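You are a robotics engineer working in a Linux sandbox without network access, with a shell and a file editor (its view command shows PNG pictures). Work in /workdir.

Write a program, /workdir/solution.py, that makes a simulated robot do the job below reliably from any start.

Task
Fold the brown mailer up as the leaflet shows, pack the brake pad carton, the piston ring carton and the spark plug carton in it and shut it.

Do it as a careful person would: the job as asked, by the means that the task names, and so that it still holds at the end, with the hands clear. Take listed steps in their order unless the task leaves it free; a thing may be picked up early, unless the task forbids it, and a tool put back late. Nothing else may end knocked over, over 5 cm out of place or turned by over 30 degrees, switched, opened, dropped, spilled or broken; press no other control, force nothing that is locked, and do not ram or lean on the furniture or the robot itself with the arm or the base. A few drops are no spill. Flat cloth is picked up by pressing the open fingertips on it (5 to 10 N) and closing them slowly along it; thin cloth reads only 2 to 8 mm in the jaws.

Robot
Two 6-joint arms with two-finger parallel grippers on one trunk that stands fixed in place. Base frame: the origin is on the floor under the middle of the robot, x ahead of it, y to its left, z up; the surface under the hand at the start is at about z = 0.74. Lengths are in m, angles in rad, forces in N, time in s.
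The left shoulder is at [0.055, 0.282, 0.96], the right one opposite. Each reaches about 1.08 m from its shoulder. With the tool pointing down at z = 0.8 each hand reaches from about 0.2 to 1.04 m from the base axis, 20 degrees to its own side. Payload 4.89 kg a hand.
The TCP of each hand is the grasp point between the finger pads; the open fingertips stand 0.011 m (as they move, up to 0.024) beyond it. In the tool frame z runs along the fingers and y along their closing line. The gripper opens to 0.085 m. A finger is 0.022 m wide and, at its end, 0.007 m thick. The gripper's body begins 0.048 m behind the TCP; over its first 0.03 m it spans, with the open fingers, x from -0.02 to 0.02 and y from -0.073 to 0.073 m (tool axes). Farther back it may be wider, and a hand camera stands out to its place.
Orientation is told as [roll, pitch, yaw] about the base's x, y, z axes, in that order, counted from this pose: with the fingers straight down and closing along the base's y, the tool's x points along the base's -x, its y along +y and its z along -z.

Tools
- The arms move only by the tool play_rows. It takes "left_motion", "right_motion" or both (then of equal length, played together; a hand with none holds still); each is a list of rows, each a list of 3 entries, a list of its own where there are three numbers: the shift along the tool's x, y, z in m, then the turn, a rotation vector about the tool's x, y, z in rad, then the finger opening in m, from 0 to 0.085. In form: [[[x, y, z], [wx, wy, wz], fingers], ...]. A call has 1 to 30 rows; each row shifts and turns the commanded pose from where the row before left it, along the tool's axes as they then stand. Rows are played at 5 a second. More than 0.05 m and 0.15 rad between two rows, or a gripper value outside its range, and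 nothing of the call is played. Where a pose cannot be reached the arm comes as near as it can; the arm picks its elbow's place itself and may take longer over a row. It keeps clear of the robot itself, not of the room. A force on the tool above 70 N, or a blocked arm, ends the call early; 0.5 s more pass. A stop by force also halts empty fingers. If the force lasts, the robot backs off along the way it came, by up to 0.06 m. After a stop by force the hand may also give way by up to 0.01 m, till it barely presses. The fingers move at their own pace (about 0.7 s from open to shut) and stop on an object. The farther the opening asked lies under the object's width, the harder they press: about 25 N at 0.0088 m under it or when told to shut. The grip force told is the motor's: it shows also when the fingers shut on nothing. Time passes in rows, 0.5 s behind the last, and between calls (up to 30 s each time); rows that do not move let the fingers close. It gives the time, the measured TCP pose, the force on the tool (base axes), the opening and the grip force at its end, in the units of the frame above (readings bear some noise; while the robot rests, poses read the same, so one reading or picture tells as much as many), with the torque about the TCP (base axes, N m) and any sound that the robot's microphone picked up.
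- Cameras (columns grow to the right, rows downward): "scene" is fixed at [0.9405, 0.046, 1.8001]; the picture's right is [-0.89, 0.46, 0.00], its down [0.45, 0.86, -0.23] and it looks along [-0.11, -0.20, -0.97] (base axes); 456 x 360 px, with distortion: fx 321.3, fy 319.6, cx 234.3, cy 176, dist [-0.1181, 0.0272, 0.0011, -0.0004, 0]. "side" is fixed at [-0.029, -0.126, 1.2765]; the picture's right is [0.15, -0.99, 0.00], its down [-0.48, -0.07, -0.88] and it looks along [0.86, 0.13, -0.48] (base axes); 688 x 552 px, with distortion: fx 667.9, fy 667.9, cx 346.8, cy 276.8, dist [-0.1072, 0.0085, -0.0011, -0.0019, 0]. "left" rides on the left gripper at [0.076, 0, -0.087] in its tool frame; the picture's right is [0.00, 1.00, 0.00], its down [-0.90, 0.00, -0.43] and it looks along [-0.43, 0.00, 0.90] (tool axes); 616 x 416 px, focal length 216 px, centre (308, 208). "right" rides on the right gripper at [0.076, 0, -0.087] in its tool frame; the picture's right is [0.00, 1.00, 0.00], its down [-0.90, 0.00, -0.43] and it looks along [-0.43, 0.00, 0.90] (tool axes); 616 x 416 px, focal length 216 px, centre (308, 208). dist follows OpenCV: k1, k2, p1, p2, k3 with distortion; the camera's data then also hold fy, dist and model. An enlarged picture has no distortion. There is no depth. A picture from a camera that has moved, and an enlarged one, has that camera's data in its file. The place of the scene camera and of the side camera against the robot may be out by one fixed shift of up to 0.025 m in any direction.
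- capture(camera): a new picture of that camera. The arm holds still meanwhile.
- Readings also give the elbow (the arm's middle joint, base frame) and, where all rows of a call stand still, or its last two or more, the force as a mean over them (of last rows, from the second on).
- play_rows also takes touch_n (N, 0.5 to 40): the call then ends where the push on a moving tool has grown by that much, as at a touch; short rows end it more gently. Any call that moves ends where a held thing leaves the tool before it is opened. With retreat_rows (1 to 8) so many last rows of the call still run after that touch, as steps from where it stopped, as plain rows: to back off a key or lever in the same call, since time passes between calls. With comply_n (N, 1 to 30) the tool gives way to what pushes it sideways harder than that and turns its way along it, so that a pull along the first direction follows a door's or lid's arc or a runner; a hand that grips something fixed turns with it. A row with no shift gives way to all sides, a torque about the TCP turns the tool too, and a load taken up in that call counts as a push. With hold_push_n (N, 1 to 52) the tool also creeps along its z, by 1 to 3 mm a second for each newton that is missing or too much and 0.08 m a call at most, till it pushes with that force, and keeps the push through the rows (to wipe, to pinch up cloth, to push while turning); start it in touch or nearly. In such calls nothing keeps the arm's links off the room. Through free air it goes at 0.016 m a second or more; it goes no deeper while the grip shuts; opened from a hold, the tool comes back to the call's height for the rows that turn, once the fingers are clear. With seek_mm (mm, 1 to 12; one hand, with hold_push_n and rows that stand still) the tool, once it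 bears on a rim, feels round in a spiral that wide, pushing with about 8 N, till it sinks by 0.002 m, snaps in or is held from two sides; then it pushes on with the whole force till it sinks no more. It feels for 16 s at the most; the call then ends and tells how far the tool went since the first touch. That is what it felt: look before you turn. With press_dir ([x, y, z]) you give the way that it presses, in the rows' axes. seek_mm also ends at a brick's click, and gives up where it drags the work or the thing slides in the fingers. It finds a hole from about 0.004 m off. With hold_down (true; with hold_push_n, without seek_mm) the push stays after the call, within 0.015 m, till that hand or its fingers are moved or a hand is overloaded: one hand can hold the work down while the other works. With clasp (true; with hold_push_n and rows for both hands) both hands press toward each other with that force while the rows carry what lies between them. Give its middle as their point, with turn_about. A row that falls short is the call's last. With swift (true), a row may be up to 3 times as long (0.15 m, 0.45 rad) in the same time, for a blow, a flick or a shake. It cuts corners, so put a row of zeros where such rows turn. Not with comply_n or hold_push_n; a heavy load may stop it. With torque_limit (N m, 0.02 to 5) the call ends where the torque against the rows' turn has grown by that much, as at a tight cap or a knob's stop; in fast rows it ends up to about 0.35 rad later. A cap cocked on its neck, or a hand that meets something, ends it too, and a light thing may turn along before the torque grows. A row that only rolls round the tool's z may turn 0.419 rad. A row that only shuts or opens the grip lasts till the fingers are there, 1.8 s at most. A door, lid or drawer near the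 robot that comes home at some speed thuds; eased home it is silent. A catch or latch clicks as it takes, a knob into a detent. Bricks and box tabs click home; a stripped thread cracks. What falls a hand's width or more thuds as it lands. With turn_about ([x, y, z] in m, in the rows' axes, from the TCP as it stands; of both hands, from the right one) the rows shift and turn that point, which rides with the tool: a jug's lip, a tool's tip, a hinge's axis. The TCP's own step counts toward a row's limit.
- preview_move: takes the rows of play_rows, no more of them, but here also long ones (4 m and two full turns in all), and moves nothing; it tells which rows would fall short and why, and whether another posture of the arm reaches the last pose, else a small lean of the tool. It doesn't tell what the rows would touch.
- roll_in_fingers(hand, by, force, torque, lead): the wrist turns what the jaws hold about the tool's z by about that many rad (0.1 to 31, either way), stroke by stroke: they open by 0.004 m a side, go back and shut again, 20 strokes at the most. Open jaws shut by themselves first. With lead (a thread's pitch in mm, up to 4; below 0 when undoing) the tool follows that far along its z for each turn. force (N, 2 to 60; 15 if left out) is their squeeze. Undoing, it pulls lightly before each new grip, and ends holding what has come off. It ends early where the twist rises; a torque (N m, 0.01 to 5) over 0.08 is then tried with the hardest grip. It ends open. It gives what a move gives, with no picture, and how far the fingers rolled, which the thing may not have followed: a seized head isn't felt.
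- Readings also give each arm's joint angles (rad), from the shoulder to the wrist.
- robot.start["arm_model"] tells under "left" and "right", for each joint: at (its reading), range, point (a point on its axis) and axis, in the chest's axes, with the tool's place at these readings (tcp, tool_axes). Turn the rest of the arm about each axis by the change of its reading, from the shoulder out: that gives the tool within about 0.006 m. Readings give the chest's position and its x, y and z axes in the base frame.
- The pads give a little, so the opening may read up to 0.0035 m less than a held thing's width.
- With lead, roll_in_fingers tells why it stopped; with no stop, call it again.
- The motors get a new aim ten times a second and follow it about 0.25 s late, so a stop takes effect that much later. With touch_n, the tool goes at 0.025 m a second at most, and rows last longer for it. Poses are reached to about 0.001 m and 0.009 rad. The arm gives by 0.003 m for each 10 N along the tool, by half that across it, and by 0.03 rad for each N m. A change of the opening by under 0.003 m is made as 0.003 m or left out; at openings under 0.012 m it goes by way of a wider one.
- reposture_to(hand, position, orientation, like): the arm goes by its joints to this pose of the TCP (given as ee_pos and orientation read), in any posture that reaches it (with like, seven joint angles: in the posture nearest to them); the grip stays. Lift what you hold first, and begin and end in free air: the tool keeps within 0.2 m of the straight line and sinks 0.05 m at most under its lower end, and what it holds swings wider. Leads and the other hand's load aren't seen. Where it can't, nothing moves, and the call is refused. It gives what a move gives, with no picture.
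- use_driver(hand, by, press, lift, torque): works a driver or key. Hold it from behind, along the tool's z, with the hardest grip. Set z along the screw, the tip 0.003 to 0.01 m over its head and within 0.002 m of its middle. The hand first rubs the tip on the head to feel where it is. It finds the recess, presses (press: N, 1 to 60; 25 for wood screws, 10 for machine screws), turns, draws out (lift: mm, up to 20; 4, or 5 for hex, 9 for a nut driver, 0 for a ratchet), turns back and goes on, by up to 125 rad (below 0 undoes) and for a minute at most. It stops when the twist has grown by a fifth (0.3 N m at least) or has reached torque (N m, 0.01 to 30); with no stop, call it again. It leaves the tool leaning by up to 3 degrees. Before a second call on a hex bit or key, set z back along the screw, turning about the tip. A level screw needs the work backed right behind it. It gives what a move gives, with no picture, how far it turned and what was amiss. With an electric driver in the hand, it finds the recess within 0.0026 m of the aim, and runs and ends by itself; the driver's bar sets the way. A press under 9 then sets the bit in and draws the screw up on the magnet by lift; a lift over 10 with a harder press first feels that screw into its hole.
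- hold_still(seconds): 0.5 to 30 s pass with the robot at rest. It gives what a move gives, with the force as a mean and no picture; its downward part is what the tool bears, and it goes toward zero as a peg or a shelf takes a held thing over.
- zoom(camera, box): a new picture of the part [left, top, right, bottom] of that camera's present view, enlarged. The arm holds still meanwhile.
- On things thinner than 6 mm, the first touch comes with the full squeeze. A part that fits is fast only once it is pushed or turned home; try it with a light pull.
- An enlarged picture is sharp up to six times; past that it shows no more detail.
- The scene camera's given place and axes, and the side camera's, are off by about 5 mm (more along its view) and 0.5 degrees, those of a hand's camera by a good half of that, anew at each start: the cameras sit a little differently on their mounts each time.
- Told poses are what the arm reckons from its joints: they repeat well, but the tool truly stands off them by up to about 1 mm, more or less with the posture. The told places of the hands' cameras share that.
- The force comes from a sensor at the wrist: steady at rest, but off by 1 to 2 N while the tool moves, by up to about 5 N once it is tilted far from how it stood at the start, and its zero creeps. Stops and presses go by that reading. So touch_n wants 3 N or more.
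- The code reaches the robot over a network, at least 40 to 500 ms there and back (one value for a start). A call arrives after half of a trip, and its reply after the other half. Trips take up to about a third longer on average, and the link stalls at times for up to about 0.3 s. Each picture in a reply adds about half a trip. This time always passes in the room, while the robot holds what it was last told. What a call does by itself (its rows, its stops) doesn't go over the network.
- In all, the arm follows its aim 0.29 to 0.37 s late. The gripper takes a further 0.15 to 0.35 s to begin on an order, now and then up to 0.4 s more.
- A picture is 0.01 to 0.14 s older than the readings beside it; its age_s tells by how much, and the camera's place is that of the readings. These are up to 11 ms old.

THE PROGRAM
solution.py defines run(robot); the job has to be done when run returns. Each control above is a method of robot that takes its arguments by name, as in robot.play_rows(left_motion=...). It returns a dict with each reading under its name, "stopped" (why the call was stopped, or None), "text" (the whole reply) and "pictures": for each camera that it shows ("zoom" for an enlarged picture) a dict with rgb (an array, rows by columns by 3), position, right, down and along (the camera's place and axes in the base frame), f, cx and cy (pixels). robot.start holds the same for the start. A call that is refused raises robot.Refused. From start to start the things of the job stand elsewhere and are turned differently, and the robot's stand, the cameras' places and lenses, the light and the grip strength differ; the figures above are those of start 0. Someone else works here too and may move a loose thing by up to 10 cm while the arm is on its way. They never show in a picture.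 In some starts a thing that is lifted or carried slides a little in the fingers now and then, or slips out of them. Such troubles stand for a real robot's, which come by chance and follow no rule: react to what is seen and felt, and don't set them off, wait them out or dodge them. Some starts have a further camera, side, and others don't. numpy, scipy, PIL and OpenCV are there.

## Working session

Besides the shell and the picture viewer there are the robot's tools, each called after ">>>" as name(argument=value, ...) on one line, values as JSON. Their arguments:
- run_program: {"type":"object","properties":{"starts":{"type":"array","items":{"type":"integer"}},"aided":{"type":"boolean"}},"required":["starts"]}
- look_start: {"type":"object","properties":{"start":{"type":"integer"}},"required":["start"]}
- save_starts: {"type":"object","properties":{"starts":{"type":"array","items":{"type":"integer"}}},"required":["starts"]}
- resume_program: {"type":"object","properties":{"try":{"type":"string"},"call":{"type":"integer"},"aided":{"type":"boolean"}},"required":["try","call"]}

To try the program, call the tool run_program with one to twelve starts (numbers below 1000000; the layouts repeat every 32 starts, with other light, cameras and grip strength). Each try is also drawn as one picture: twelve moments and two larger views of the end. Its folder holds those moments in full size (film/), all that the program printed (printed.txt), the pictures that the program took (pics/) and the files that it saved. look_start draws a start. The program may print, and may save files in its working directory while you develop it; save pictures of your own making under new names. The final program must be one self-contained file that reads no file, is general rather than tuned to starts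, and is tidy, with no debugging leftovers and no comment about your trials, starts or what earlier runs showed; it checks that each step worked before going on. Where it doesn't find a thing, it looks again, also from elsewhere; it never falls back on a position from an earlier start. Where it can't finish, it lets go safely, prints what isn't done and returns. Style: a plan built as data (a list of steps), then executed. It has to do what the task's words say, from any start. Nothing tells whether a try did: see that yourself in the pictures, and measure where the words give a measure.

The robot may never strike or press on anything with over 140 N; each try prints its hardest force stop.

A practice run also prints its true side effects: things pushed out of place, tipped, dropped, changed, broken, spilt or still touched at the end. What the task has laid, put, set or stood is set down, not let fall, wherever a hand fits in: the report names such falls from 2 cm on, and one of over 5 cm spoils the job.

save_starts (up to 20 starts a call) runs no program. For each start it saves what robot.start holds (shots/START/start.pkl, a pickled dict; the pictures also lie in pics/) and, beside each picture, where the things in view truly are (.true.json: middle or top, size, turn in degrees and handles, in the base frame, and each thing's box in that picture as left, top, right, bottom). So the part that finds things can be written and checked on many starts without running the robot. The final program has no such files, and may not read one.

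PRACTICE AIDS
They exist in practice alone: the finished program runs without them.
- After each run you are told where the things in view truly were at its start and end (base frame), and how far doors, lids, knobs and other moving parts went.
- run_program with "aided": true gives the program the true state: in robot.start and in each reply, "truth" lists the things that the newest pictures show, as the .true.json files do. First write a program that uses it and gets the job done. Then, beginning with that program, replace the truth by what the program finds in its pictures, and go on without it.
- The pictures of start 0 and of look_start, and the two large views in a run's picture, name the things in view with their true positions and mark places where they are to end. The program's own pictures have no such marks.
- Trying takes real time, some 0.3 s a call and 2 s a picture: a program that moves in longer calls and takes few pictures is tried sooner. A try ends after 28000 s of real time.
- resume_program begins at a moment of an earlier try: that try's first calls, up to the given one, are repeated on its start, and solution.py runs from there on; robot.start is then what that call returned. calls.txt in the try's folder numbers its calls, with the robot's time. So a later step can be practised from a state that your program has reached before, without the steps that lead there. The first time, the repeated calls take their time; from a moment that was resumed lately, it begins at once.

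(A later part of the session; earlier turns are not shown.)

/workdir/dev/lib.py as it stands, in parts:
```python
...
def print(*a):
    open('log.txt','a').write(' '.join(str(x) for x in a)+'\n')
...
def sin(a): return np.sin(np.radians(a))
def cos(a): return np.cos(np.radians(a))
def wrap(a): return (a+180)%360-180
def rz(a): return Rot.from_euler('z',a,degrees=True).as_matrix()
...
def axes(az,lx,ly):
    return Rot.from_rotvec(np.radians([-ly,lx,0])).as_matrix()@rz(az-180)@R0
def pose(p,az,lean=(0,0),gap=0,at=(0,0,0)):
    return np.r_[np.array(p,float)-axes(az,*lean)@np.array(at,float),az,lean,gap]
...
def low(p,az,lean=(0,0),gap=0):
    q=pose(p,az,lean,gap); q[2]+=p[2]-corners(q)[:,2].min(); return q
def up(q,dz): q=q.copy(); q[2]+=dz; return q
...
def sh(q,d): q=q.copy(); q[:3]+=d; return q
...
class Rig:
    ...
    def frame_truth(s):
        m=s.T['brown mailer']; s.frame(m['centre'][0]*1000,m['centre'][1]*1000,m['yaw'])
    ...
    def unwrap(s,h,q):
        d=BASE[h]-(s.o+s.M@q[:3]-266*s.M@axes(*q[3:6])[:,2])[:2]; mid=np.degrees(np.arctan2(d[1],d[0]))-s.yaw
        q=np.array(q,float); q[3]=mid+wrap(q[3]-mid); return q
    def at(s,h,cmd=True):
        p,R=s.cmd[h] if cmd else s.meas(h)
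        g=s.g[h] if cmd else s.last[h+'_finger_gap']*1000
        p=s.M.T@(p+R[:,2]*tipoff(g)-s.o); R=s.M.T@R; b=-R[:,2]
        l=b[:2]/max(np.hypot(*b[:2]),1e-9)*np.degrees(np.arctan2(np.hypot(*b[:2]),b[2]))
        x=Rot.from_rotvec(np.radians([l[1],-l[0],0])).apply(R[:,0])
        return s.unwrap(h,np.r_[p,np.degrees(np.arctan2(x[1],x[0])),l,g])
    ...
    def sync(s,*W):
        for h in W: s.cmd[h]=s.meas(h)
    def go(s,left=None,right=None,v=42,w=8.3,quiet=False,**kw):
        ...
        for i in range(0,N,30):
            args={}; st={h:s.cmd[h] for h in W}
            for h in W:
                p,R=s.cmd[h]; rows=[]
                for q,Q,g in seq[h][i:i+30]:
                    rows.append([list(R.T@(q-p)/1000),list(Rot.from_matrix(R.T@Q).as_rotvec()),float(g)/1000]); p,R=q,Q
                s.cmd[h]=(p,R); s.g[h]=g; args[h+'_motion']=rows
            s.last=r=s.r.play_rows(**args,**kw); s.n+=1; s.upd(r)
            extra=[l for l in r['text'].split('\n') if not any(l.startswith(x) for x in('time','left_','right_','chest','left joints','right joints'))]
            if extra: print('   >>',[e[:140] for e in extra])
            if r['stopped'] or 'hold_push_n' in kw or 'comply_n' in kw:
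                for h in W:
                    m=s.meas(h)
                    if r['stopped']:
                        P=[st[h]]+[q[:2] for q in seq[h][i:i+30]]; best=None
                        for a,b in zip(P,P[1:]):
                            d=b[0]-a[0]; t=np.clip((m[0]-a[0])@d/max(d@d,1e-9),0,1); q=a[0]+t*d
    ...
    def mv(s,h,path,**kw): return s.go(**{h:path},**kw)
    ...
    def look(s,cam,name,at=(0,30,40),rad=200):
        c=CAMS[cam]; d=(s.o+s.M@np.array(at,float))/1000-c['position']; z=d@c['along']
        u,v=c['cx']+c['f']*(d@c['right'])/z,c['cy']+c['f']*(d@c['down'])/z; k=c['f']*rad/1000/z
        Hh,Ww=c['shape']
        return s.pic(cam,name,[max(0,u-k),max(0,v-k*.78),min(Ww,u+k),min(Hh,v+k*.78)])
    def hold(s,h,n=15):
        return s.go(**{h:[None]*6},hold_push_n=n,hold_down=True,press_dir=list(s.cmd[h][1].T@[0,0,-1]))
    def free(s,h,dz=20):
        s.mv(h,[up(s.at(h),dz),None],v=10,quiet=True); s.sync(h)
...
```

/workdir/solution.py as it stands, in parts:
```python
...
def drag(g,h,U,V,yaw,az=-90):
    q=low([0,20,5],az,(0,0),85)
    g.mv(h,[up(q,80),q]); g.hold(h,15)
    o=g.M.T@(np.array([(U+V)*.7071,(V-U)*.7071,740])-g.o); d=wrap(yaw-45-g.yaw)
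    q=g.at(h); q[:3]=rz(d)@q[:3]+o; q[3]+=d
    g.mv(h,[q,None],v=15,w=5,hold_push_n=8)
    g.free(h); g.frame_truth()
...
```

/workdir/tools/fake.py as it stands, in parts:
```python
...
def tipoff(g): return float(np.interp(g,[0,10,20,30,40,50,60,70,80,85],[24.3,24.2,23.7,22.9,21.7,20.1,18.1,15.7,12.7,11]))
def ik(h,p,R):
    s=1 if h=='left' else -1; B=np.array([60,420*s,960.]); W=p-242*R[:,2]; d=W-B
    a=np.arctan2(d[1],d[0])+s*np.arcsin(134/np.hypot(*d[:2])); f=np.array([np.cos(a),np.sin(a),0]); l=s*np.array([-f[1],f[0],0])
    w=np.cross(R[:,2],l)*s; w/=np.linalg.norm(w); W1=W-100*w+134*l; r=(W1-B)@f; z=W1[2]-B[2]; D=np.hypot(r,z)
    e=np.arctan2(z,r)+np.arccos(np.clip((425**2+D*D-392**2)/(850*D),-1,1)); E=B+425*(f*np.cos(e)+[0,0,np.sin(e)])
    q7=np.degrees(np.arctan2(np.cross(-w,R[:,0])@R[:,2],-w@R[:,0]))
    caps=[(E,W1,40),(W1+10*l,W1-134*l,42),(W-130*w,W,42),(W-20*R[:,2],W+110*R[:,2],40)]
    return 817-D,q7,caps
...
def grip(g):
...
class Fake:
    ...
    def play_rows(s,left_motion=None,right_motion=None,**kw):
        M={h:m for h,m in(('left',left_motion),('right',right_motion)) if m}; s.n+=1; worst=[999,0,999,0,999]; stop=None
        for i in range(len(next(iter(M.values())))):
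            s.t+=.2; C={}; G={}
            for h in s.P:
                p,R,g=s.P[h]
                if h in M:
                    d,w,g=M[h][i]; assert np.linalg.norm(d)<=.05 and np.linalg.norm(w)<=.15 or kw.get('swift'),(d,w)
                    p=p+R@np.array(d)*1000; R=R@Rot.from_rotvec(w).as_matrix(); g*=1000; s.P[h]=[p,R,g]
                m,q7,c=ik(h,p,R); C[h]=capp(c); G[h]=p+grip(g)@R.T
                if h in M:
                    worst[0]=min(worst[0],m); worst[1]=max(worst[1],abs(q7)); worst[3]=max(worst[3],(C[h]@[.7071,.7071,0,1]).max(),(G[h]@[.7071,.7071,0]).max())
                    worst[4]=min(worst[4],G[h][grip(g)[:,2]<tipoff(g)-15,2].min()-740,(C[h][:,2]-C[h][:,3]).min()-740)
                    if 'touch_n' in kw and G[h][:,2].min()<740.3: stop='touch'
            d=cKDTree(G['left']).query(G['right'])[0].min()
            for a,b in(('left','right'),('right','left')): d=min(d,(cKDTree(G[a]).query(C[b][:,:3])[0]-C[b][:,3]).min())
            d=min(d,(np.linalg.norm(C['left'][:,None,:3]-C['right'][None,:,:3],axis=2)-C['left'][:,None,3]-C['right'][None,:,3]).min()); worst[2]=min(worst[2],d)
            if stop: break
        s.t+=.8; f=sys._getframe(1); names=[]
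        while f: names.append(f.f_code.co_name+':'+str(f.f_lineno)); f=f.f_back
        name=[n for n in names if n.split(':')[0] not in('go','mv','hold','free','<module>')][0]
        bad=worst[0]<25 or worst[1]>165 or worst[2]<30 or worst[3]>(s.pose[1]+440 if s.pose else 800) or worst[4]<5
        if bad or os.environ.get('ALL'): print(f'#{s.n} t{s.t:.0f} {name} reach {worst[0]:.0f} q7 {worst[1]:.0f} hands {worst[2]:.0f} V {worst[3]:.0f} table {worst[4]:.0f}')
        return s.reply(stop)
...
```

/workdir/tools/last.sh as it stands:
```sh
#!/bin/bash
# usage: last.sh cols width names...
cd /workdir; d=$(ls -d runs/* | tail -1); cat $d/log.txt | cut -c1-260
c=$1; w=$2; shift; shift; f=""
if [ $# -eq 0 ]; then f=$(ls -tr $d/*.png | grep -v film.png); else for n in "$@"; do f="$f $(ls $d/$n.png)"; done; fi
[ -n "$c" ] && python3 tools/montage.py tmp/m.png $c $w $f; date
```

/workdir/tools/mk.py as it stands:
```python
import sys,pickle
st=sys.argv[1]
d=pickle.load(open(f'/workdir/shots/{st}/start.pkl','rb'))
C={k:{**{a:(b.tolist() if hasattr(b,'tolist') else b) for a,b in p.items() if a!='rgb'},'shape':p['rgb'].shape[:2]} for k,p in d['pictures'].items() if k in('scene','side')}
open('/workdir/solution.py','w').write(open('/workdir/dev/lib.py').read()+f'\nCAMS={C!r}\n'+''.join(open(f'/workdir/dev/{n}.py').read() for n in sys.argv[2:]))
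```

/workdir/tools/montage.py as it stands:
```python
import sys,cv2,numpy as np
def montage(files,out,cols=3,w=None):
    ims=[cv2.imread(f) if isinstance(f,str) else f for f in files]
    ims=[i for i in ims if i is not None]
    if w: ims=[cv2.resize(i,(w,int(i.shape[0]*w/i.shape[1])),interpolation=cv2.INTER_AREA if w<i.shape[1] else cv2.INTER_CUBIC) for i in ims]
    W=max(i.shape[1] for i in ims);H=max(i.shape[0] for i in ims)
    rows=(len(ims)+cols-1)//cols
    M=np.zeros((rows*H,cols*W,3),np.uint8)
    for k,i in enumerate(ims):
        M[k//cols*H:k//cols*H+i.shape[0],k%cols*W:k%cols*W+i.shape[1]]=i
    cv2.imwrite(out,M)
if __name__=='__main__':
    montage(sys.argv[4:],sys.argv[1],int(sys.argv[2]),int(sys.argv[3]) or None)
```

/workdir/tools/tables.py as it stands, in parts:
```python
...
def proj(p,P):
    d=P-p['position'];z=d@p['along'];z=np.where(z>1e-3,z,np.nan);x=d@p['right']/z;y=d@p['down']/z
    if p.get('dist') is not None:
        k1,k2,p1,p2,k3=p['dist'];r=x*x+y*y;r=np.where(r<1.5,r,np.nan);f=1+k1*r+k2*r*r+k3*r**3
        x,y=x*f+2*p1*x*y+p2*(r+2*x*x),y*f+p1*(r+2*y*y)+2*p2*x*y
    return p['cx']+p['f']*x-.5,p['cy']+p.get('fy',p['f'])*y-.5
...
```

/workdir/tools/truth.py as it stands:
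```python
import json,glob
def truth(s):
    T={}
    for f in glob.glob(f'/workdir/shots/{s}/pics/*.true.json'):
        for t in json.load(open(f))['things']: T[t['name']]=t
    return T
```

View /workdir/runs/015_start4/film.png

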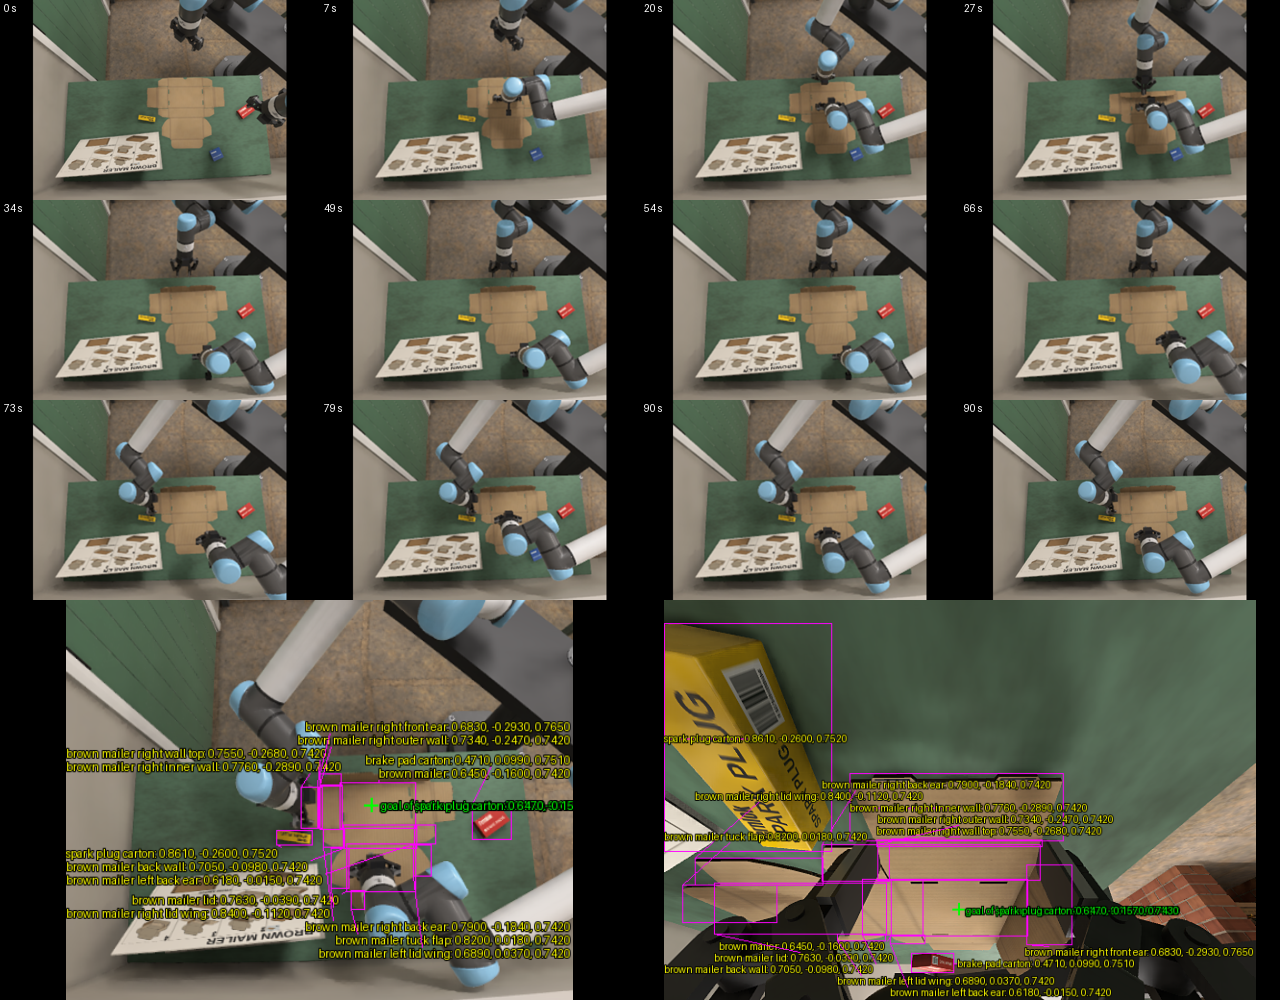

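```bash
cd /workdir && cat > tmp/t.py <<'EOF'
import sys;sys.path[:0]=['tools','.']
import builtins,numpy as np,fake,solution as S,pickle,cv2
from tables import proj
M=S.rz(-45);o=np.array([644,-159,740.])
for p,l in[((-46,276,50),1),((-50,280,14),0),((-50,279,32),1),((-50,268,48.5),4),((-50,260,53.8),6),((-50,173,178.7),20),((30,141,53),28)]:
    R=M@S.axes(90,0,l);m,q7,c=fake.ik('left',o+M@p-24.3*R[:,2],R)
    print(p,l,'elbow',M.T@c[0][0],'w1',M.T@c[0][1],'W',M.T@c[2][1])
d=pickle.load(open('shots/4/start.pkl','rb'));ims=[]
for cam in('scene','left','side'):
    p=d['pictures'][cam];im=cv2.resize(p['rgb'][:,:,::-1],None,fx=1.5,fy=1.5,interpolation=cv2.INTER_CUBIC) if cam=='scene' else p['rgb'][:,:,::-1].copy();k=1.5 if cam=='scene' else 1
    for V,z,col in[(766,740,(0,0,255)),(216,740,(0,0,255)),(780,1100,(255,0,0)),(830,1100,(0,255,255))]:
        P=np.array([M@[u,V,z] for u in range(0,1400,20)])/1000;u,v=proj(p,P)
        for a,b in zip(u,v):
            if a==a and abs(a)<2000 and abs(b)<2000: cv2.circle(im,(int(a*k),int(b*k)),1,col,-1)
    ims.append(im)
from montage import montage
montage(ims,'tmp/m.png',2)
EOF
python3 tmp/t.py
```

```text
(-46, 276, 50) 1 elbow [  50.9  511.8 1200. ] w1 [ 368.9  691.2 1057.1] W [ 521.8  623.6 1056.3]
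(-50, 280, 14) 0 elbow [  56.9  515.9 1189.1] w1 [ 364.7  690.2 1020.3] W [ 517.8  622.9 1020.3]
(-50, 279, 32) 1 elbow [  52.5  514.9 1195.7] w1 [ 364.5  693.3 1039.1] W [ 517.8  626.6 1038.3]
(-50, 268, 48.5) 4 elbow [  48.4  513.9 1201.7] w1 [ 364.3  695.8 1057.6] W [ 517.8  629.5 1054.2]
(-50, 260, 53.8) 6 elbow [  47.1  513.7 1203.4] w1 [ 364.3  696.9 1063.9] W [ 517.8  630.8 1058.6]
(-50, 173, 178.7) 20 elbow [  26.2  492.1 1240.2] w1 [ 367.2  677.7 1186.1] W [ 517.8  607.  1168.9]
(30, 141, 53) 28 elbow [ 103.2  515.2 1107.4] w1 [ 451.3  686.3 1051. ] W [ 597.8  609.  1028.1]
```

View /workdir/tmp/m.png

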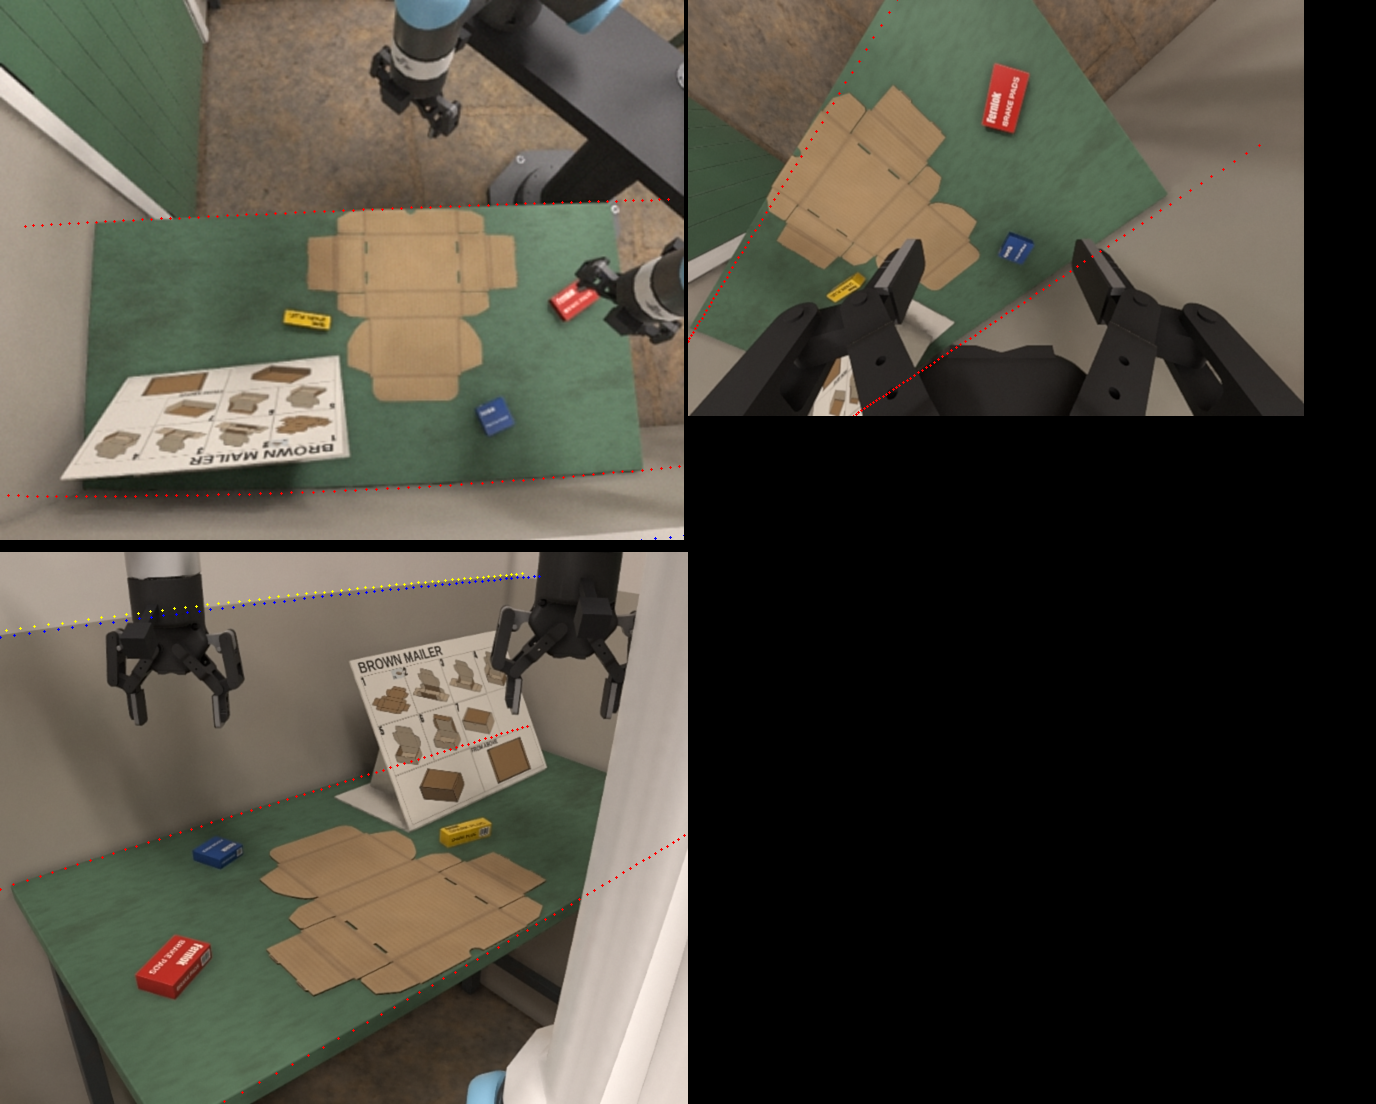

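```bash
cd /workdir
sed -i 's/(W1+10\*l,W1-134\*l,42)/(W1+58*l,W1-134*l,42)/; s/s.pose\[1\]+440/s.pose[1]+480/' tools/fake.py
cat > dev/e7.py <<'EOF'
def run(robot):
    g=Rig(robot); g.frame_truth()
    q=low([0,20,5],90,(0,0),85)
    g.mv('left',[up(q,80),q]); g.hold('left',15)
    g.mv('left',[sh(g.at('left'),[0,50,0])],v=8,hold_push_n=15)
    g.mv('left',[sh(g.at('left'),[-50,0,0])],v=8,hold_push_n=15)
    g.mv('left',[None]*4,hold_push_n=5)
    g.mv('left',[sh(g.at('left'),[0,-50,0])],v=8,hold_push_n=5)
    q=g.at('left'); q[3]+=20
    g.mv('left',[q],w=3,hold_push_n=5)
    g.free('left'); g.frame_truth()
    def P(s,a,d=(0,0,0),z=3): return pose(rz(a)@[s*125,0,z]+d,-90+a)
    g.go(left=[P(-1,0,z=30),P(-1,0,z=5)],right=[P(2,0,z=100),P(1,0,z=5)])
    g.go(left=[None]*5,right=[None]*5,hold_push_n=10)
    z=g.at('left')[2]
    g.go(left=[P(-1,a,z=z) for a in range(-3,-31,-3)],right=[P(1,a,z=z) for a in range(-3,-31,-3)],hold_push_n=10)
    g.go(left=[P(-1,a,z=z) for a in range(-24,1,6)],right=[P(1,a,z=z) for a in range(-24,1,6)],hold_push_n=10)
    g.go(left=[P(-1,0,(0,-40,0),z)],right=[P(1,0,(0,-40,0),z)],v=8,hold_push_n=10)
EOF
python3 tools/mk.py 4 e7; python3 tools/fake.py 4 550 316 0
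```

```text
calls 13 time 32
```

>>> run_program(starts=[4], aided=true)

```text
start 4: the program ran to its end; ended at 34 s after 13 calls; force stops 0; side effects: mailer right side is still touched; mailer left side is still touched; picture: runs/016_start4/film.png
truly, at the start (base frame, m): brown mailer middle [0.633, -0.188, 0.741], turned -47.0 degrees; brake pad carton middle [0.471, 0.099, 0.751], turned 166.0 degrees; brown mailer inside top [0.636, -0.185, 0.743], turned -47.0 degrees; piston ring carton middle [0.753, 0.129, 0.749], turned 156.0 degrees; spark plug carton middle [0.861, -0.26, 0.752], turned -55.0 degrees; brown mailer left back ear middle [0.611, -0.043, 0.741], turned to 0.0 degrees (shut 90.0, open 0.0); brown mailer left inner wall middle [0.507, -0.054, 0.741], turned to 0.0 degrees (shut 90.0, open 0.0); brown mailer left lid wing middle [0.684, 0.007, 0.741], turned to 0.0 degrees (shut 90.0, open 0.0); brown mailer front wall middle [0.571, -0.247, 0.741], turned to 0.0 degrees (shut 90.0, open 0.0); brown mailer left wall top middle [0.527, -0.076, 0.741], turned to 0.0 degrees (shut 90.0, open 0.0); brown mailer left outer wall middle [0.547, -0.097, 0.741], turned to -0.0 degrees (shut 90.0, open 0.0); brown mailer right front ear middle [0.655, -0.334, 0.741], turned to -0.0 degrees (shut 90.0, open 0.0); brown mailer left front ear middle [0.489, -0.158, 0.741], turned to -0.0 degrees (shut 90.0, open 0.0); brown mailer right outer wall middle [0.719, -0.279, 0.741], turned to -0.0 degrees (shut 90.0, open 0.0); brown mailer right wall top middle [0.74, -0.301, 0.741], turned to 0.0 degrees (shut 90.0, open 0.0); brown mailer lid middle [0.756, -0.072, 0.741], turned to -0.0 degrees (shut 90.0, open 0.0)
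truly, at the end (base frame, m): brown mailer middle [0.623, -0.175, 0.741], turned -46.0 degrees; brake pad carton middle [0.471, 0.099, 0.751], turned 166.0 degrees; brown mailer inside top [0.626, -0.172, 0.743], turned -46.0 degrees; piston ring carton middle [0.753, 0.129, 0.749], turned 156.0 degrees; spark plug carton middle [0.861, -0.26, 0.752], turned -55.0 degrees; brown mailer left outer wall middle [0.537, -0.085, 0.741], turned to -0.0 degrees (shut 90.0, open 0.0); brown mailer right outer wall middle [0.71, -0.265, 0.741], turned to -0.0 degrees (shut 90.0, open 0.0); brown mailer left wall top middle [0.516, -0.063, 0.741], turned to 0.6 degrees (shut 90.0, open 0.0); brown mailer right wall top middle [0.731, -0.286, 0.742], turned to 0.7 degrees (shut 90.0, open 0.0); brown mailer left inner wall middle [0.495, -0.042, 0.742], turned to -0.0 degrees (shut 90.0, open 0.0); brown mailer right inner wall middle [0.751, -0.307, 0.742], turned to -0.0 degrees (shut 90.0, open 0.0); brown mailer right front ear middle [0.647, -0.32, 0.742], turned to 0.4 degrees (shut 90.0, open 0.0); brown mailer left front ear middle [0.479, -0.146, 0.742], turned to 0.2 degrees (shut 90.0, open 0.0); brown mailer left back ear middle [0.6, -0.029, 0.742], turned to 0.2 degrees (shut 90.0, open 0.0); brown mailer right back ear middle [0.768, -0.203, 0.742], turned to 0.6 degrees (shut 90.0, open 0.0); brown mailer front wall middle [0.562, -0.234, 0.742], turned to 0.3 degrees (shut 90.0, open 0.0)
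truly, parts that move: brown mailer left back ear turns from 90 (shut) to 0 (open) degrees: 0 at the start, 0 to 0.2 on the way, 0.2 at the end; brown mailer left inner wall turns from 90 (shut) to 0 (open) degrees: 0 at the start, 0 to 0 on the way, -0 at the end; brown mailer left lid wing turns from 90 (shut) to 0 (open) degrees: 0 at the start, 0 to 0.2 on the way, 0.2 at the end; brown mailer front wall turns from 90 (shut) to 0 (open) degrees: 0 at the start, 0 to 0.3 on the way, 0.3 at the end; brown mailer left wall top turns from 90 (shut) to 0 (open) degrees: 0 at the start, 0 to 0.6 on the way, 0.6 at the end; brown mailer left outer wall turns from 90 (shut) to 0 (open) degrees: -0 at the start, -0 to 0.4 on the way, -0 at the end; brown mailer right front ear turns from 90 (shut) to 0 (open) degrees: -0 at the start, -0 to 0.4 on the way, 0.4 at the end; brown mailer left front ear turns from 90 (shut) to 0 (open) degrees: -0 at the start, -0 to 0.2 on the way, 0.2 at the end
```

```bash
cd /workdir && tools/last.sh
```

```text
frame 633.0 -188.0 -47.0
#1 t5 L -1,20,4.8 F 0,-0,1 g85 | @(0,0,1) 0
#2 t7 L 0,20,2.2 F -5,-1,16 g86 | 
#3 t9 L 1,67,-1.0 F -1,-5,13 g88 | @(3,38,1) -1
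#4 t12 L -45,70,1.2 F 6,0,18 g86 | @(-21,41,1) -1
#5 t13 L -48,70,2.2 F 3,-1,6 g86 | @(-22,41,1) -1
   >> ['stopped in row 3 (left hand): the held thing left the tool; the commanded pose is now the measured one']
#6 t15 L -49,64,2.8 F 0,-1,2 g85 | @(-22,36,1) -1
#7 t17 L -49,65,2.7 F -1,1,6 g86 | @(-20,33,1) 0
frame 643.0 -151.0 -47.0
#9 t25 L -125,0,4.7 F -1,1,0 g0 R 125,-0,4.9 F 0,0,0 g0 | @(0,0,2) 0
#10 t27 L -125,0,2.1 F -3,0,10 g0 R 125,0,2.5 F -1,-2,10 g0 | @(0,0,1) 0
#11 t30 L -109,60,2.3 F -4,-4,10 g0 R 110,-60,2.5 F 4,4,9 g0 | @(0,-3,1) -16
#12 t32 L -124,4,2.3 F -1,5,10 g0 R 125,-2,2.4 F 2,-5,11 g0 | @(4,1,1) 0
#13 t34 L -124,-40,2.3 F -0,5,10 g0 R 125,-37,2.4 F 0,4,11 g0 | @(4,-31,1) 1
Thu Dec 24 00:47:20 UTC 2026
```

```bash
cd /workdir
cat > dev/s1.py <<'EOF'
def drag(g,U,V,yaw):
    o=g.M.T@(np.array([(U+V)*.7071,(V-U)*.7071,740])-g.o); d=wrap(yaw-45-g.yaw)
    def P(s,t,z): return pose(rz(d*t)@[s*180,0,z]+o*t,-90)
    g.go(left=[P(-1,0,30),P(-1,0,5)],right=[P(1,0,30),P(1,0,5)])
    g.go(left=[None]*5,right=[None]*5,hold_push_n=20)
    z=g.at('left')[2]
    g.go(left=P(-1,1.25,z),right=P(1,1.25,z),v=10,hold_push_n=20)
    g.go(left=[P(-1,1.25,30),None],right=[P(1,1.25,30),None],v=15); g.sync(*H); print('want',o); g.frame_truth()
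def back_wall(g):
    def Hd(y,z): return low([0,y,z],-90,(0,-64),85)
    def W(a,x=-116,r=125): return pose([x,59+r*cos(a),r*sin(a)],180,(-45,0),0,[-11,0,0])
    g.go(left=[up(W(9,-150),30),W(9,-145)],right=[Hd(-105,50),Hd(-102,6)])
    g.go(right=[Hd(-102,-7),None],v=4)
    g.look('side','a',(0,50,50),260)
    g.go(left=W(9),v=10)
    g.go(right=[Hd(-102,5),Hd(-100,20),Hd(-15,20),Hd(-15,5)],v=[4,15,40,6])
    g.hold('right',22)
    g.look('side','b',(0,50,50),260)
    g.go(left=[W(a) for a in (15,25,35,45)]+[None],v=15)
    g.go(left=[W(a) for a in (55,65,75,85)]+[None],v=15)
    g.look('side','c',(0,50,50),260)
    g.go(left=[W(a,-116+(a-85)*.45) for a in (95,105,115,125)]+[None],v=15)
    g.go(left=[W(130,-96),None],v=15)
    g.look('side','d',(0,50,50),260)
    g.go(left=[W(a,-116+(a-85)*.45) for a in (115,100,85)]+[W(70),W(60),W(60,-170)],v=25)
    g.free('right')
def front_wall(g):
    X=55
    def W(y,z,lean=45): return pose([X,y,z],-90,(0,-lean),0,[-11,0,0])
    hold=low([-42,15,5],-90,(0,0),70)
    g.go(left=[sh(g.at('left'),[-30,-100,0]),up(hold,70),hold],right=[sh(g.at('right'),[30,-120,10]),W(-125,-8),W(-100,-8)])
    g.hold('left',25)
    def fl(a): return W(-59-43*cos(a)-1.5*sin(a),1.5+43*sin(a)-1.5*cos(a))
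    g.go(right=[fl(x) for x in (0,15,30,45)]+[None,None],v=8)
    g.go(right=[fl(x) for x in (60,75,90,105,120,130,143)]+[None,None],v=12)
    g.look('side','e',(0,0,50),200)
    g.go(right=[fl(x) for x in (120,100,80,60)]+[W(-110,90,30)],v=25)
    g.look('side','f',(0,0,50),200)
EOF
cat > dev/e6.py <<'EOF'
def run(robot):
    g=Rig(robot); g.frame_truth()
    drag(g,550,286,0)
    back_wall(g); g.frame_truth()
    front_wall(g)
EOF
python3 tools/mk.py 4 s1 e6; python3 tools/fake.py 4 550 286 0
```

```text
#5 t15 back_wall:152 reach 277 q7 179 hands 197 V 590 table 34
#6 t19 back_wall:152 reach 417 q7 58 hands 235 V 634 table -30
#7 t21 back_wall:153 reach 574 q7 53 hands 271 V 189 table -43
#10 t29 back_wall:156 reach 539 q7 165 hands 207 V 248 table -39
#11 t34 back_wall:156 reach 496 q7 178 hands 183 V 279 table -31
#12 t36 back_wall:157 reach 496 q7 34 hands 186 V 276 table -31
#21 t50 back_wall:166 reach 501 q7 34 hands 185 V 276 table -21
#22 t56 front_wall:171 reach 469 q7 178 hands 190 V 587 table -11
#23 t63 front_wall:171 reach 156 q7 83 hands 91 V 538 table -12
#25 t68 front_wall:174 reach 564 q7 62 hands 67 V 196 table -8
#26 t75 front_wall:175 reach 553 q7 180 hands 41 V 212 table 33
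#27 t80 front_wall:175 reach 508 q7 172 hands 25 V 260 table 25
#29 t87 front_wall:177 reach 521 q7 179 hands 26 V 247 table 35
#31 t100 front_wall:177 reach 538 q7 178 hands 54 V 195 table 52
calls 33 time 101
```

```bash
cd /workdir && python3 - <<'EOF'
s=open('dev/lib.py').read()
s=s.replace("mid=np.degrees(np.arctan2(d[1],d[0]))-s.yaw","mid=np.degrees(np.arctan2(-d[1],-d[0]))+180-s.yaw")
open('dev/lib.py','w').write(s)
s=open('tools/fake.py').read()
s=s.replace("G[h][grip(g)[:,2]<tipoff(g)-15,2].min()-740,(C[h][:,2]-C[h][:,3]).min()-740","G[h][(grip(g)[:,2]<tipoff(g)-15)&(G[h]@[.7071,.7071,0]>(s.pose[1]-95 if s.pose else 0)),2].min(initial=999)-740")
open('tools/fake.py','w').write(s)
EOF
sed -i 's/(0,-64),85/(0,-60),85/' dev/s1.py; python3 tools/mk.py 4 s1 e6; python3 tools/fake.py 4 550 286 0
```

```text
#23 t45 front_wall:175 reach 508 q7 58 hands 25 V 260 table 25
#25 t47 front_wall:177 reach 521 q7 59 hands 26 V 247 table 36
calls 26 time 47
```

>>> run_program(starts=[4], aided=true)

```text
start 4: the program ran to its end; ended at 56 s after 26 calls; force stops 1, the hardest at 70 N; side effects: mailer is still touched; picture: runs/017_start4/film.png
truly, at the start (base frame, m): brown mailer middle [0.633, -0.188, 0.741], turned -47.0 degrees; brake pad carton middle [0.471, 0.099, 0.751], turned 166.0 degrees; brown mailer inside top [0.636, -0.185, 0.743], turned -47.0 degrees; piston ring carton middle [0.753, 0.129, 0.749], turned 156.0 degrees; spark plug carton middle [0.861, -0.26, 0.752], turned -55.0 degrees; brown mailer left back ear middle [0.611, -0.043, 0.741], turned to 0.0 degrees (shut 90.0, open 0.0); brown mailer left inner wall middle [0.507, -0.054, 0.741], turned to 0.0 degrees (shut 90.0, open 0.0); brown mailer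 left lid wing middle [0.684, 0.007, 0.741], turned to 0.0 degrees (shut 90.0, open 0.0); brown mailer front wall middle [0.571, -0.247, 0.741], turned to 0.0 degrees (shut 90.0, open 0.0); brown mailer left wall top middle [0.527, -0.076, 0.741], turned to 0.0 degrees (shut 90.0, open 0.0); brown mailer left outer wall middle [0.547, -0.097, 0.741], turned to -0.0 degrees (shut 90.0, open 0.0); brown mailer right front ear middle [0.655, -0.334, 0.741], turned to -0.0 degrees (shut 90.0, open 0.0); brown mailer left front ear middle [0.489, -0.158, 0.741], turned to -0.0 degrees (shut 90.0, open 0.0); brown mailer right outer wall middle [0.719, -0.279, 0.741], turned to -0.0 degrees (shut 90.0, open 0.0); brown mailer right wall top middle [0.74, -0.301, 0.741], turned to 0.0 degrees (shut 90.0, open 0.0); brown mailer lid middle [0.756, -0.072, 0.741], turned to -0.0 degrees (shut 90.0, open 0.0)
truly, at the end (base frame, m): brown mailer middle [0.619, -0.192, 0.741], turned -47.0 degrees; brake pad carton middle [0.471, 0.099, 0.751], turned 166.0 degrees; brown mailer inside top [0.622, -0.189, 0.743], turned -47.0 degrees; piston ring carton middle [0.753, 0.129, 0.749], turned 156.0 degrees; spark plug carton middle [0.861, -0.26, 0.752], turned -55.0 degrees; brown mailer back wall middle [0.682, -0.134, 0.742], turned to 0.0 degrees (shut 90.0, open 0.0); brown mailer left outer wall middle [0.534, -0.1, 0.742], turned to 0.1 degrees (shut 90.0, open 0.0); brown mailer front wall middle [0.569, -0.238, 0.766], turned to 71.3 degrees (shut 90.0, open 0.0); brown mailer left back ear middle [0.599, -0.046, 0.742], turned to 0.0 degrees (shut 90.0, open 0.0); brown mailer left front ear middle [0.487, -0.149, 0.765], turned to -0.1 degrees (shut 90.0, open 0.0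); brown mailer left wall top middle [0.514, -0.078, 0.742], turned to -0.2 degrees (shut 90.0, open 0.0); brown mailer right front ear middle [0.651, -0.327, 0.765], turned to -0.0 degrees (shut 90.0, open 0.0); brown mailer left inner wall middle [0.494, -0.057, 0.742], turned to 0.3 degrees (shut 90.0, open 0.0); brown mailer lid middle [0.743, -0.077, 0.742], turned to 0.1 degrees (shut 90.0, open 0.0); brown mailer right outer wall middle [0.703, -0.284, 0.742], turned to 0.0 degrees (shut 90.0, open 0.0); brown mailer left lid wing middle [0.673, 0.002, 0.742], turned to 1.2 degrees (shut 90.0, open 0.0)
truly, parts that move: brown mailer left back ear turns from 90 (shut) to 0 (open) degrees: 0 at the start, 0 to 0 on the way, 0 at the end; brown mailer left inner wall turns from 90 (shut) to 0 (open) degrees: 0 at the start, 0 to 0.3 on the way, 0.3 at the end; brown mailer left lid wing turns from 90 (shut) to 0 (open) degrees: 0 at the start, 0 to 1.3 on the way, 1.2 at the end; brown mailer front wall turns from 90 (shut) to 0 (open) degrees: 0 at the start, -2.9 to 134 on the way, 71.3 at the end; brown mailer left wall top turns from 90 (shut) to 0 (open) degrees: 0 at the start, -0.3 to 0 on the way, -0.2 at the end; brown mailer left outer wall turns from 90 (shut) to 0 (open) degrees: -0 at the start, -0.1 to 0.1 on the way, 0.1 at the end; brown mailer right front ear turns from 90 (shut) to 0 (open) degrees: -0 at the start, -0 to 1.2 on the way, -0 at the end; brown mailer left front ear turns from 90 (shut) to 0 (open) degrees: -0 at the start, -0.1 to 0.1 on the way, -0.1 at the end
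```

```bash
cd /workdir && tools/last.sh 3 450
```

```text
frame 633.0 -188.0 -47.0
#1 t3 L -180,0,4.8 F -0,0,0 g0 R 180,0,5.0 F 0,-0,1 g0 | @(0,0,1) 0
#2 t5 L -180,0,2.0 F -5,-0,19 g0 R 179,0,2.2 F -3,-5,21 g0 | @(0,0,2) 0
   >> ['stops so far: 1, the hardest at 70 N', 'stopped in row 6 (left hand): the force on the tool passed its limit at 70 N (the readings are from after the stop); the commanded pose is n']
#3 t7 L -201,-28,2.5 F -0,0,0 g0 R 158,-17,2.7 F -1,-2,4 g0 | @(-15,-18,2) 2
   >> ['stops so far: 1, the hardest at 70 N']
#4 t9 L -215,-45,29.8 F -0,0,0 g0 R 144,-29,29.3 F 1,-1,-0 g0 | @(-14,-17,2) 2
want [-29.5 -29.7   0. ]
frame 611.0 -189.0 -45.0
   >> ['stops so far: 1, the hardest at 70 N']
#5 t12 L -153,182,11.6 F -1,1,2 g0 R -0,-102,16.5 F 2,-6,2 g85 | @(0,0,2) 0
   >> ['stops so far: 1, the hardest at 70 N']
#6 t15 R 0,-103,5.1 F 2,-8,8 g85 ERR0,-1,3 | F=-3 @(-1,-19,56) 0 tilt33
  pic a @(0,-23,61) 0 tilt37
   >> ['stops so far: 1, the hardest at 70 N']
#8 t17 L -125,182,12.1 F -1,1,2 g0 | 
   >> ['stops so far: 1, the hardest at 70 N']
#9 t20 R -1,-14,15.6 F 1,-6,2 g85 | F=-1 @(8,-1,2) -3
   >> ['stops so far: 1, the hardest at 70 N']
#10 t22 R -0,-14,11.9 F 1,-4,21 g86 | @(8,-1,1) -3
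  pic b 
   >> ['stops so far: 1, the hardest at 70 N']
#12 t25 L -125,147,80.6 F -1,1,1 g0 | 
   >> ['stops so far: 1, the hardest at 70 N']
#13 t28 L -124,70,116.8 F -0,1,2 g0 | 
  pic c 
   >> ['stops so far: 1, the hardest at 70 N']
#15 t32 L -106,-13,95.0 F -1,1,2 g0 | 
   >> ['stops so far: 1, the hardest at 70 N']
#16 t33 L -105,-21,89.0 F -1,1,2 g0 | 
  pic d 
   >> ['stops so far: 1, the hardest at 70 N']
#18 t37 L -178,122,100.5 F -0,0,2 g0 | 
   >> ['stops so far: 1, the hardest at 70 N']
frame 616.0 -195.0 -48.0
   >> ['stops so far: 1, the hardest at 70 N']
#20 t43 L -42,15,5.5 F -0,-0,0 g71 R 54,-108,-15.6 F 2,-4,1 g0 | @(-1,3,2) 0
   >> ['stops so far: 1, the hardest at 70 N']
#21 t45 L -41,15,2.7 F -5,-1,25 g73 | @(-1,3,1) 0
   >> ['stops so far: 1, the hardest at 70 N']
#22 t48 R 55,-100,22.1 F 3,-6,-3 g0 | F=40
   >> ['stops so far: 1, the hardest at 70 N']
#23 t51 R 55,-35,23.5 F 3,-6,6 g0 ERR-0,-1,3 | F=134 @(-0,4,1) 1
  pic e 
   >> ['stops so far: 1, the hardest at 70 N']
#25 t55 R 55,-120,83.7 F 1,-3,1 g0 | F=71
  pic f 
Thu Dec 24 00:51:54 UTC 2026
```

View /workdir/tmp/m.png

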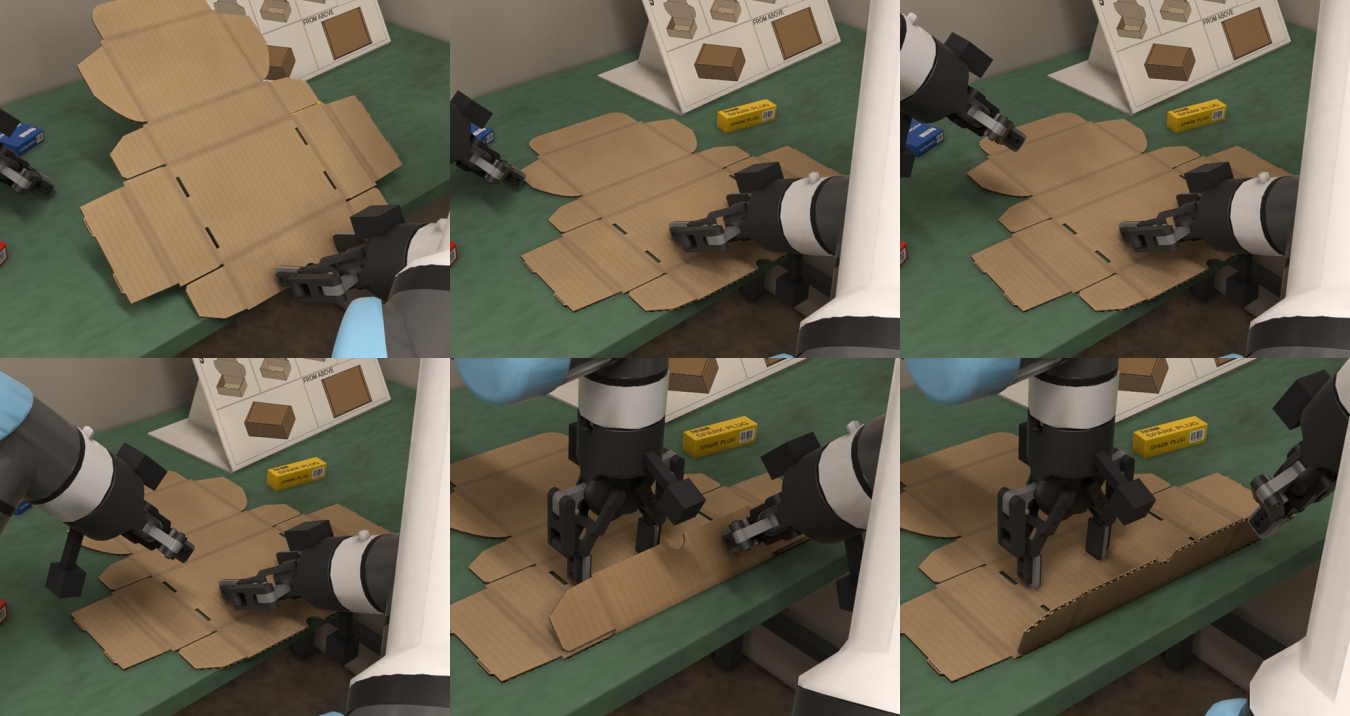

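```bash
cd /workdir && python3 - <<'EOF'
s=open('dev/lib.py').read()
s=s.replace("'left joints','right joints')","'left joints','right joints','stops so far','hardest press')")
open('dev/lib.py','w').write(s)
s=open('dev/s1.py').read()
s=s.replace("hold_push_n=20","hold_push_n=8")
a=s.index('def back_wall');b=s.index('def front_wall')
s=s[:a]+'''def back_wall(g,edge):
    def Hd(y,z): return low([0,y,z],-90,(0,-60),85)
    def W(a,x=-109,r=125): return pose([x,59+r*cos(a),r*sin(a)],180,(-55,0),0,[-11,0,0])
    y=edge-28
    g.go(left=[up(W(24,-150),30),W(24,-145)],right=[Hd(y,50),Hd(y,6)])
    g.go(right=[Hd(y,-7),None],v=3)
    g.go(left=W(24),v=15)
    g.look('side','a',(0,50,50),260)
    g.go(right=[Hd(y,-1),Hd(y,25),Hd(-15,25),Hd(-15,5)],v=[2,15,40,6])
    g.hold('right',22)
    g.look('side','b',(0,50,50),260)
    g.go(left=[W(a) for a in (35,45)]+[None],v=15)
    g.go(left=[W(a) for a in (55,65,75,85)]+[None],v=15)
    g.look('side','c',(0,50,50),260)
    g.go(left=[W(a,-109+(a-85)*.35) for a in (95,105,115,125)]+[None],v=15)
    g.go(left=[W(132,-93),None],v=15)
    g.look('side','d',(0,50,50),260)
    g.go(left=[W(a,-109+(a-85)*.35) for a in (115,100,85)]+[W(70),W(60),W(60,-170)],v=25)
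    g.free('right')
'''+s[b:]
open('dev/s1.py','w').write(s)
EOF
cat > dev/e6.py <<'EOF'
def run(robot):
    g=Rig(robot); g.frame_truth()
    drag(g,550,270,0)
    back_wall(g,200-(g.o[0]+g.o[1])*.7071); g.frame_truth()
    front_wall(g)
EOF
python3 tools/mk.py 4 s1 e6; python3 tools/fake.py 4 550 270 0
```

```text
#23 t46 front_wall:176 reach 522 q7 61 hands 25 V 244 table 25
#25 t48 front_wall:178 reach 535 q7 62 hands 26 V 231 table 36
calls 26 time 48
```

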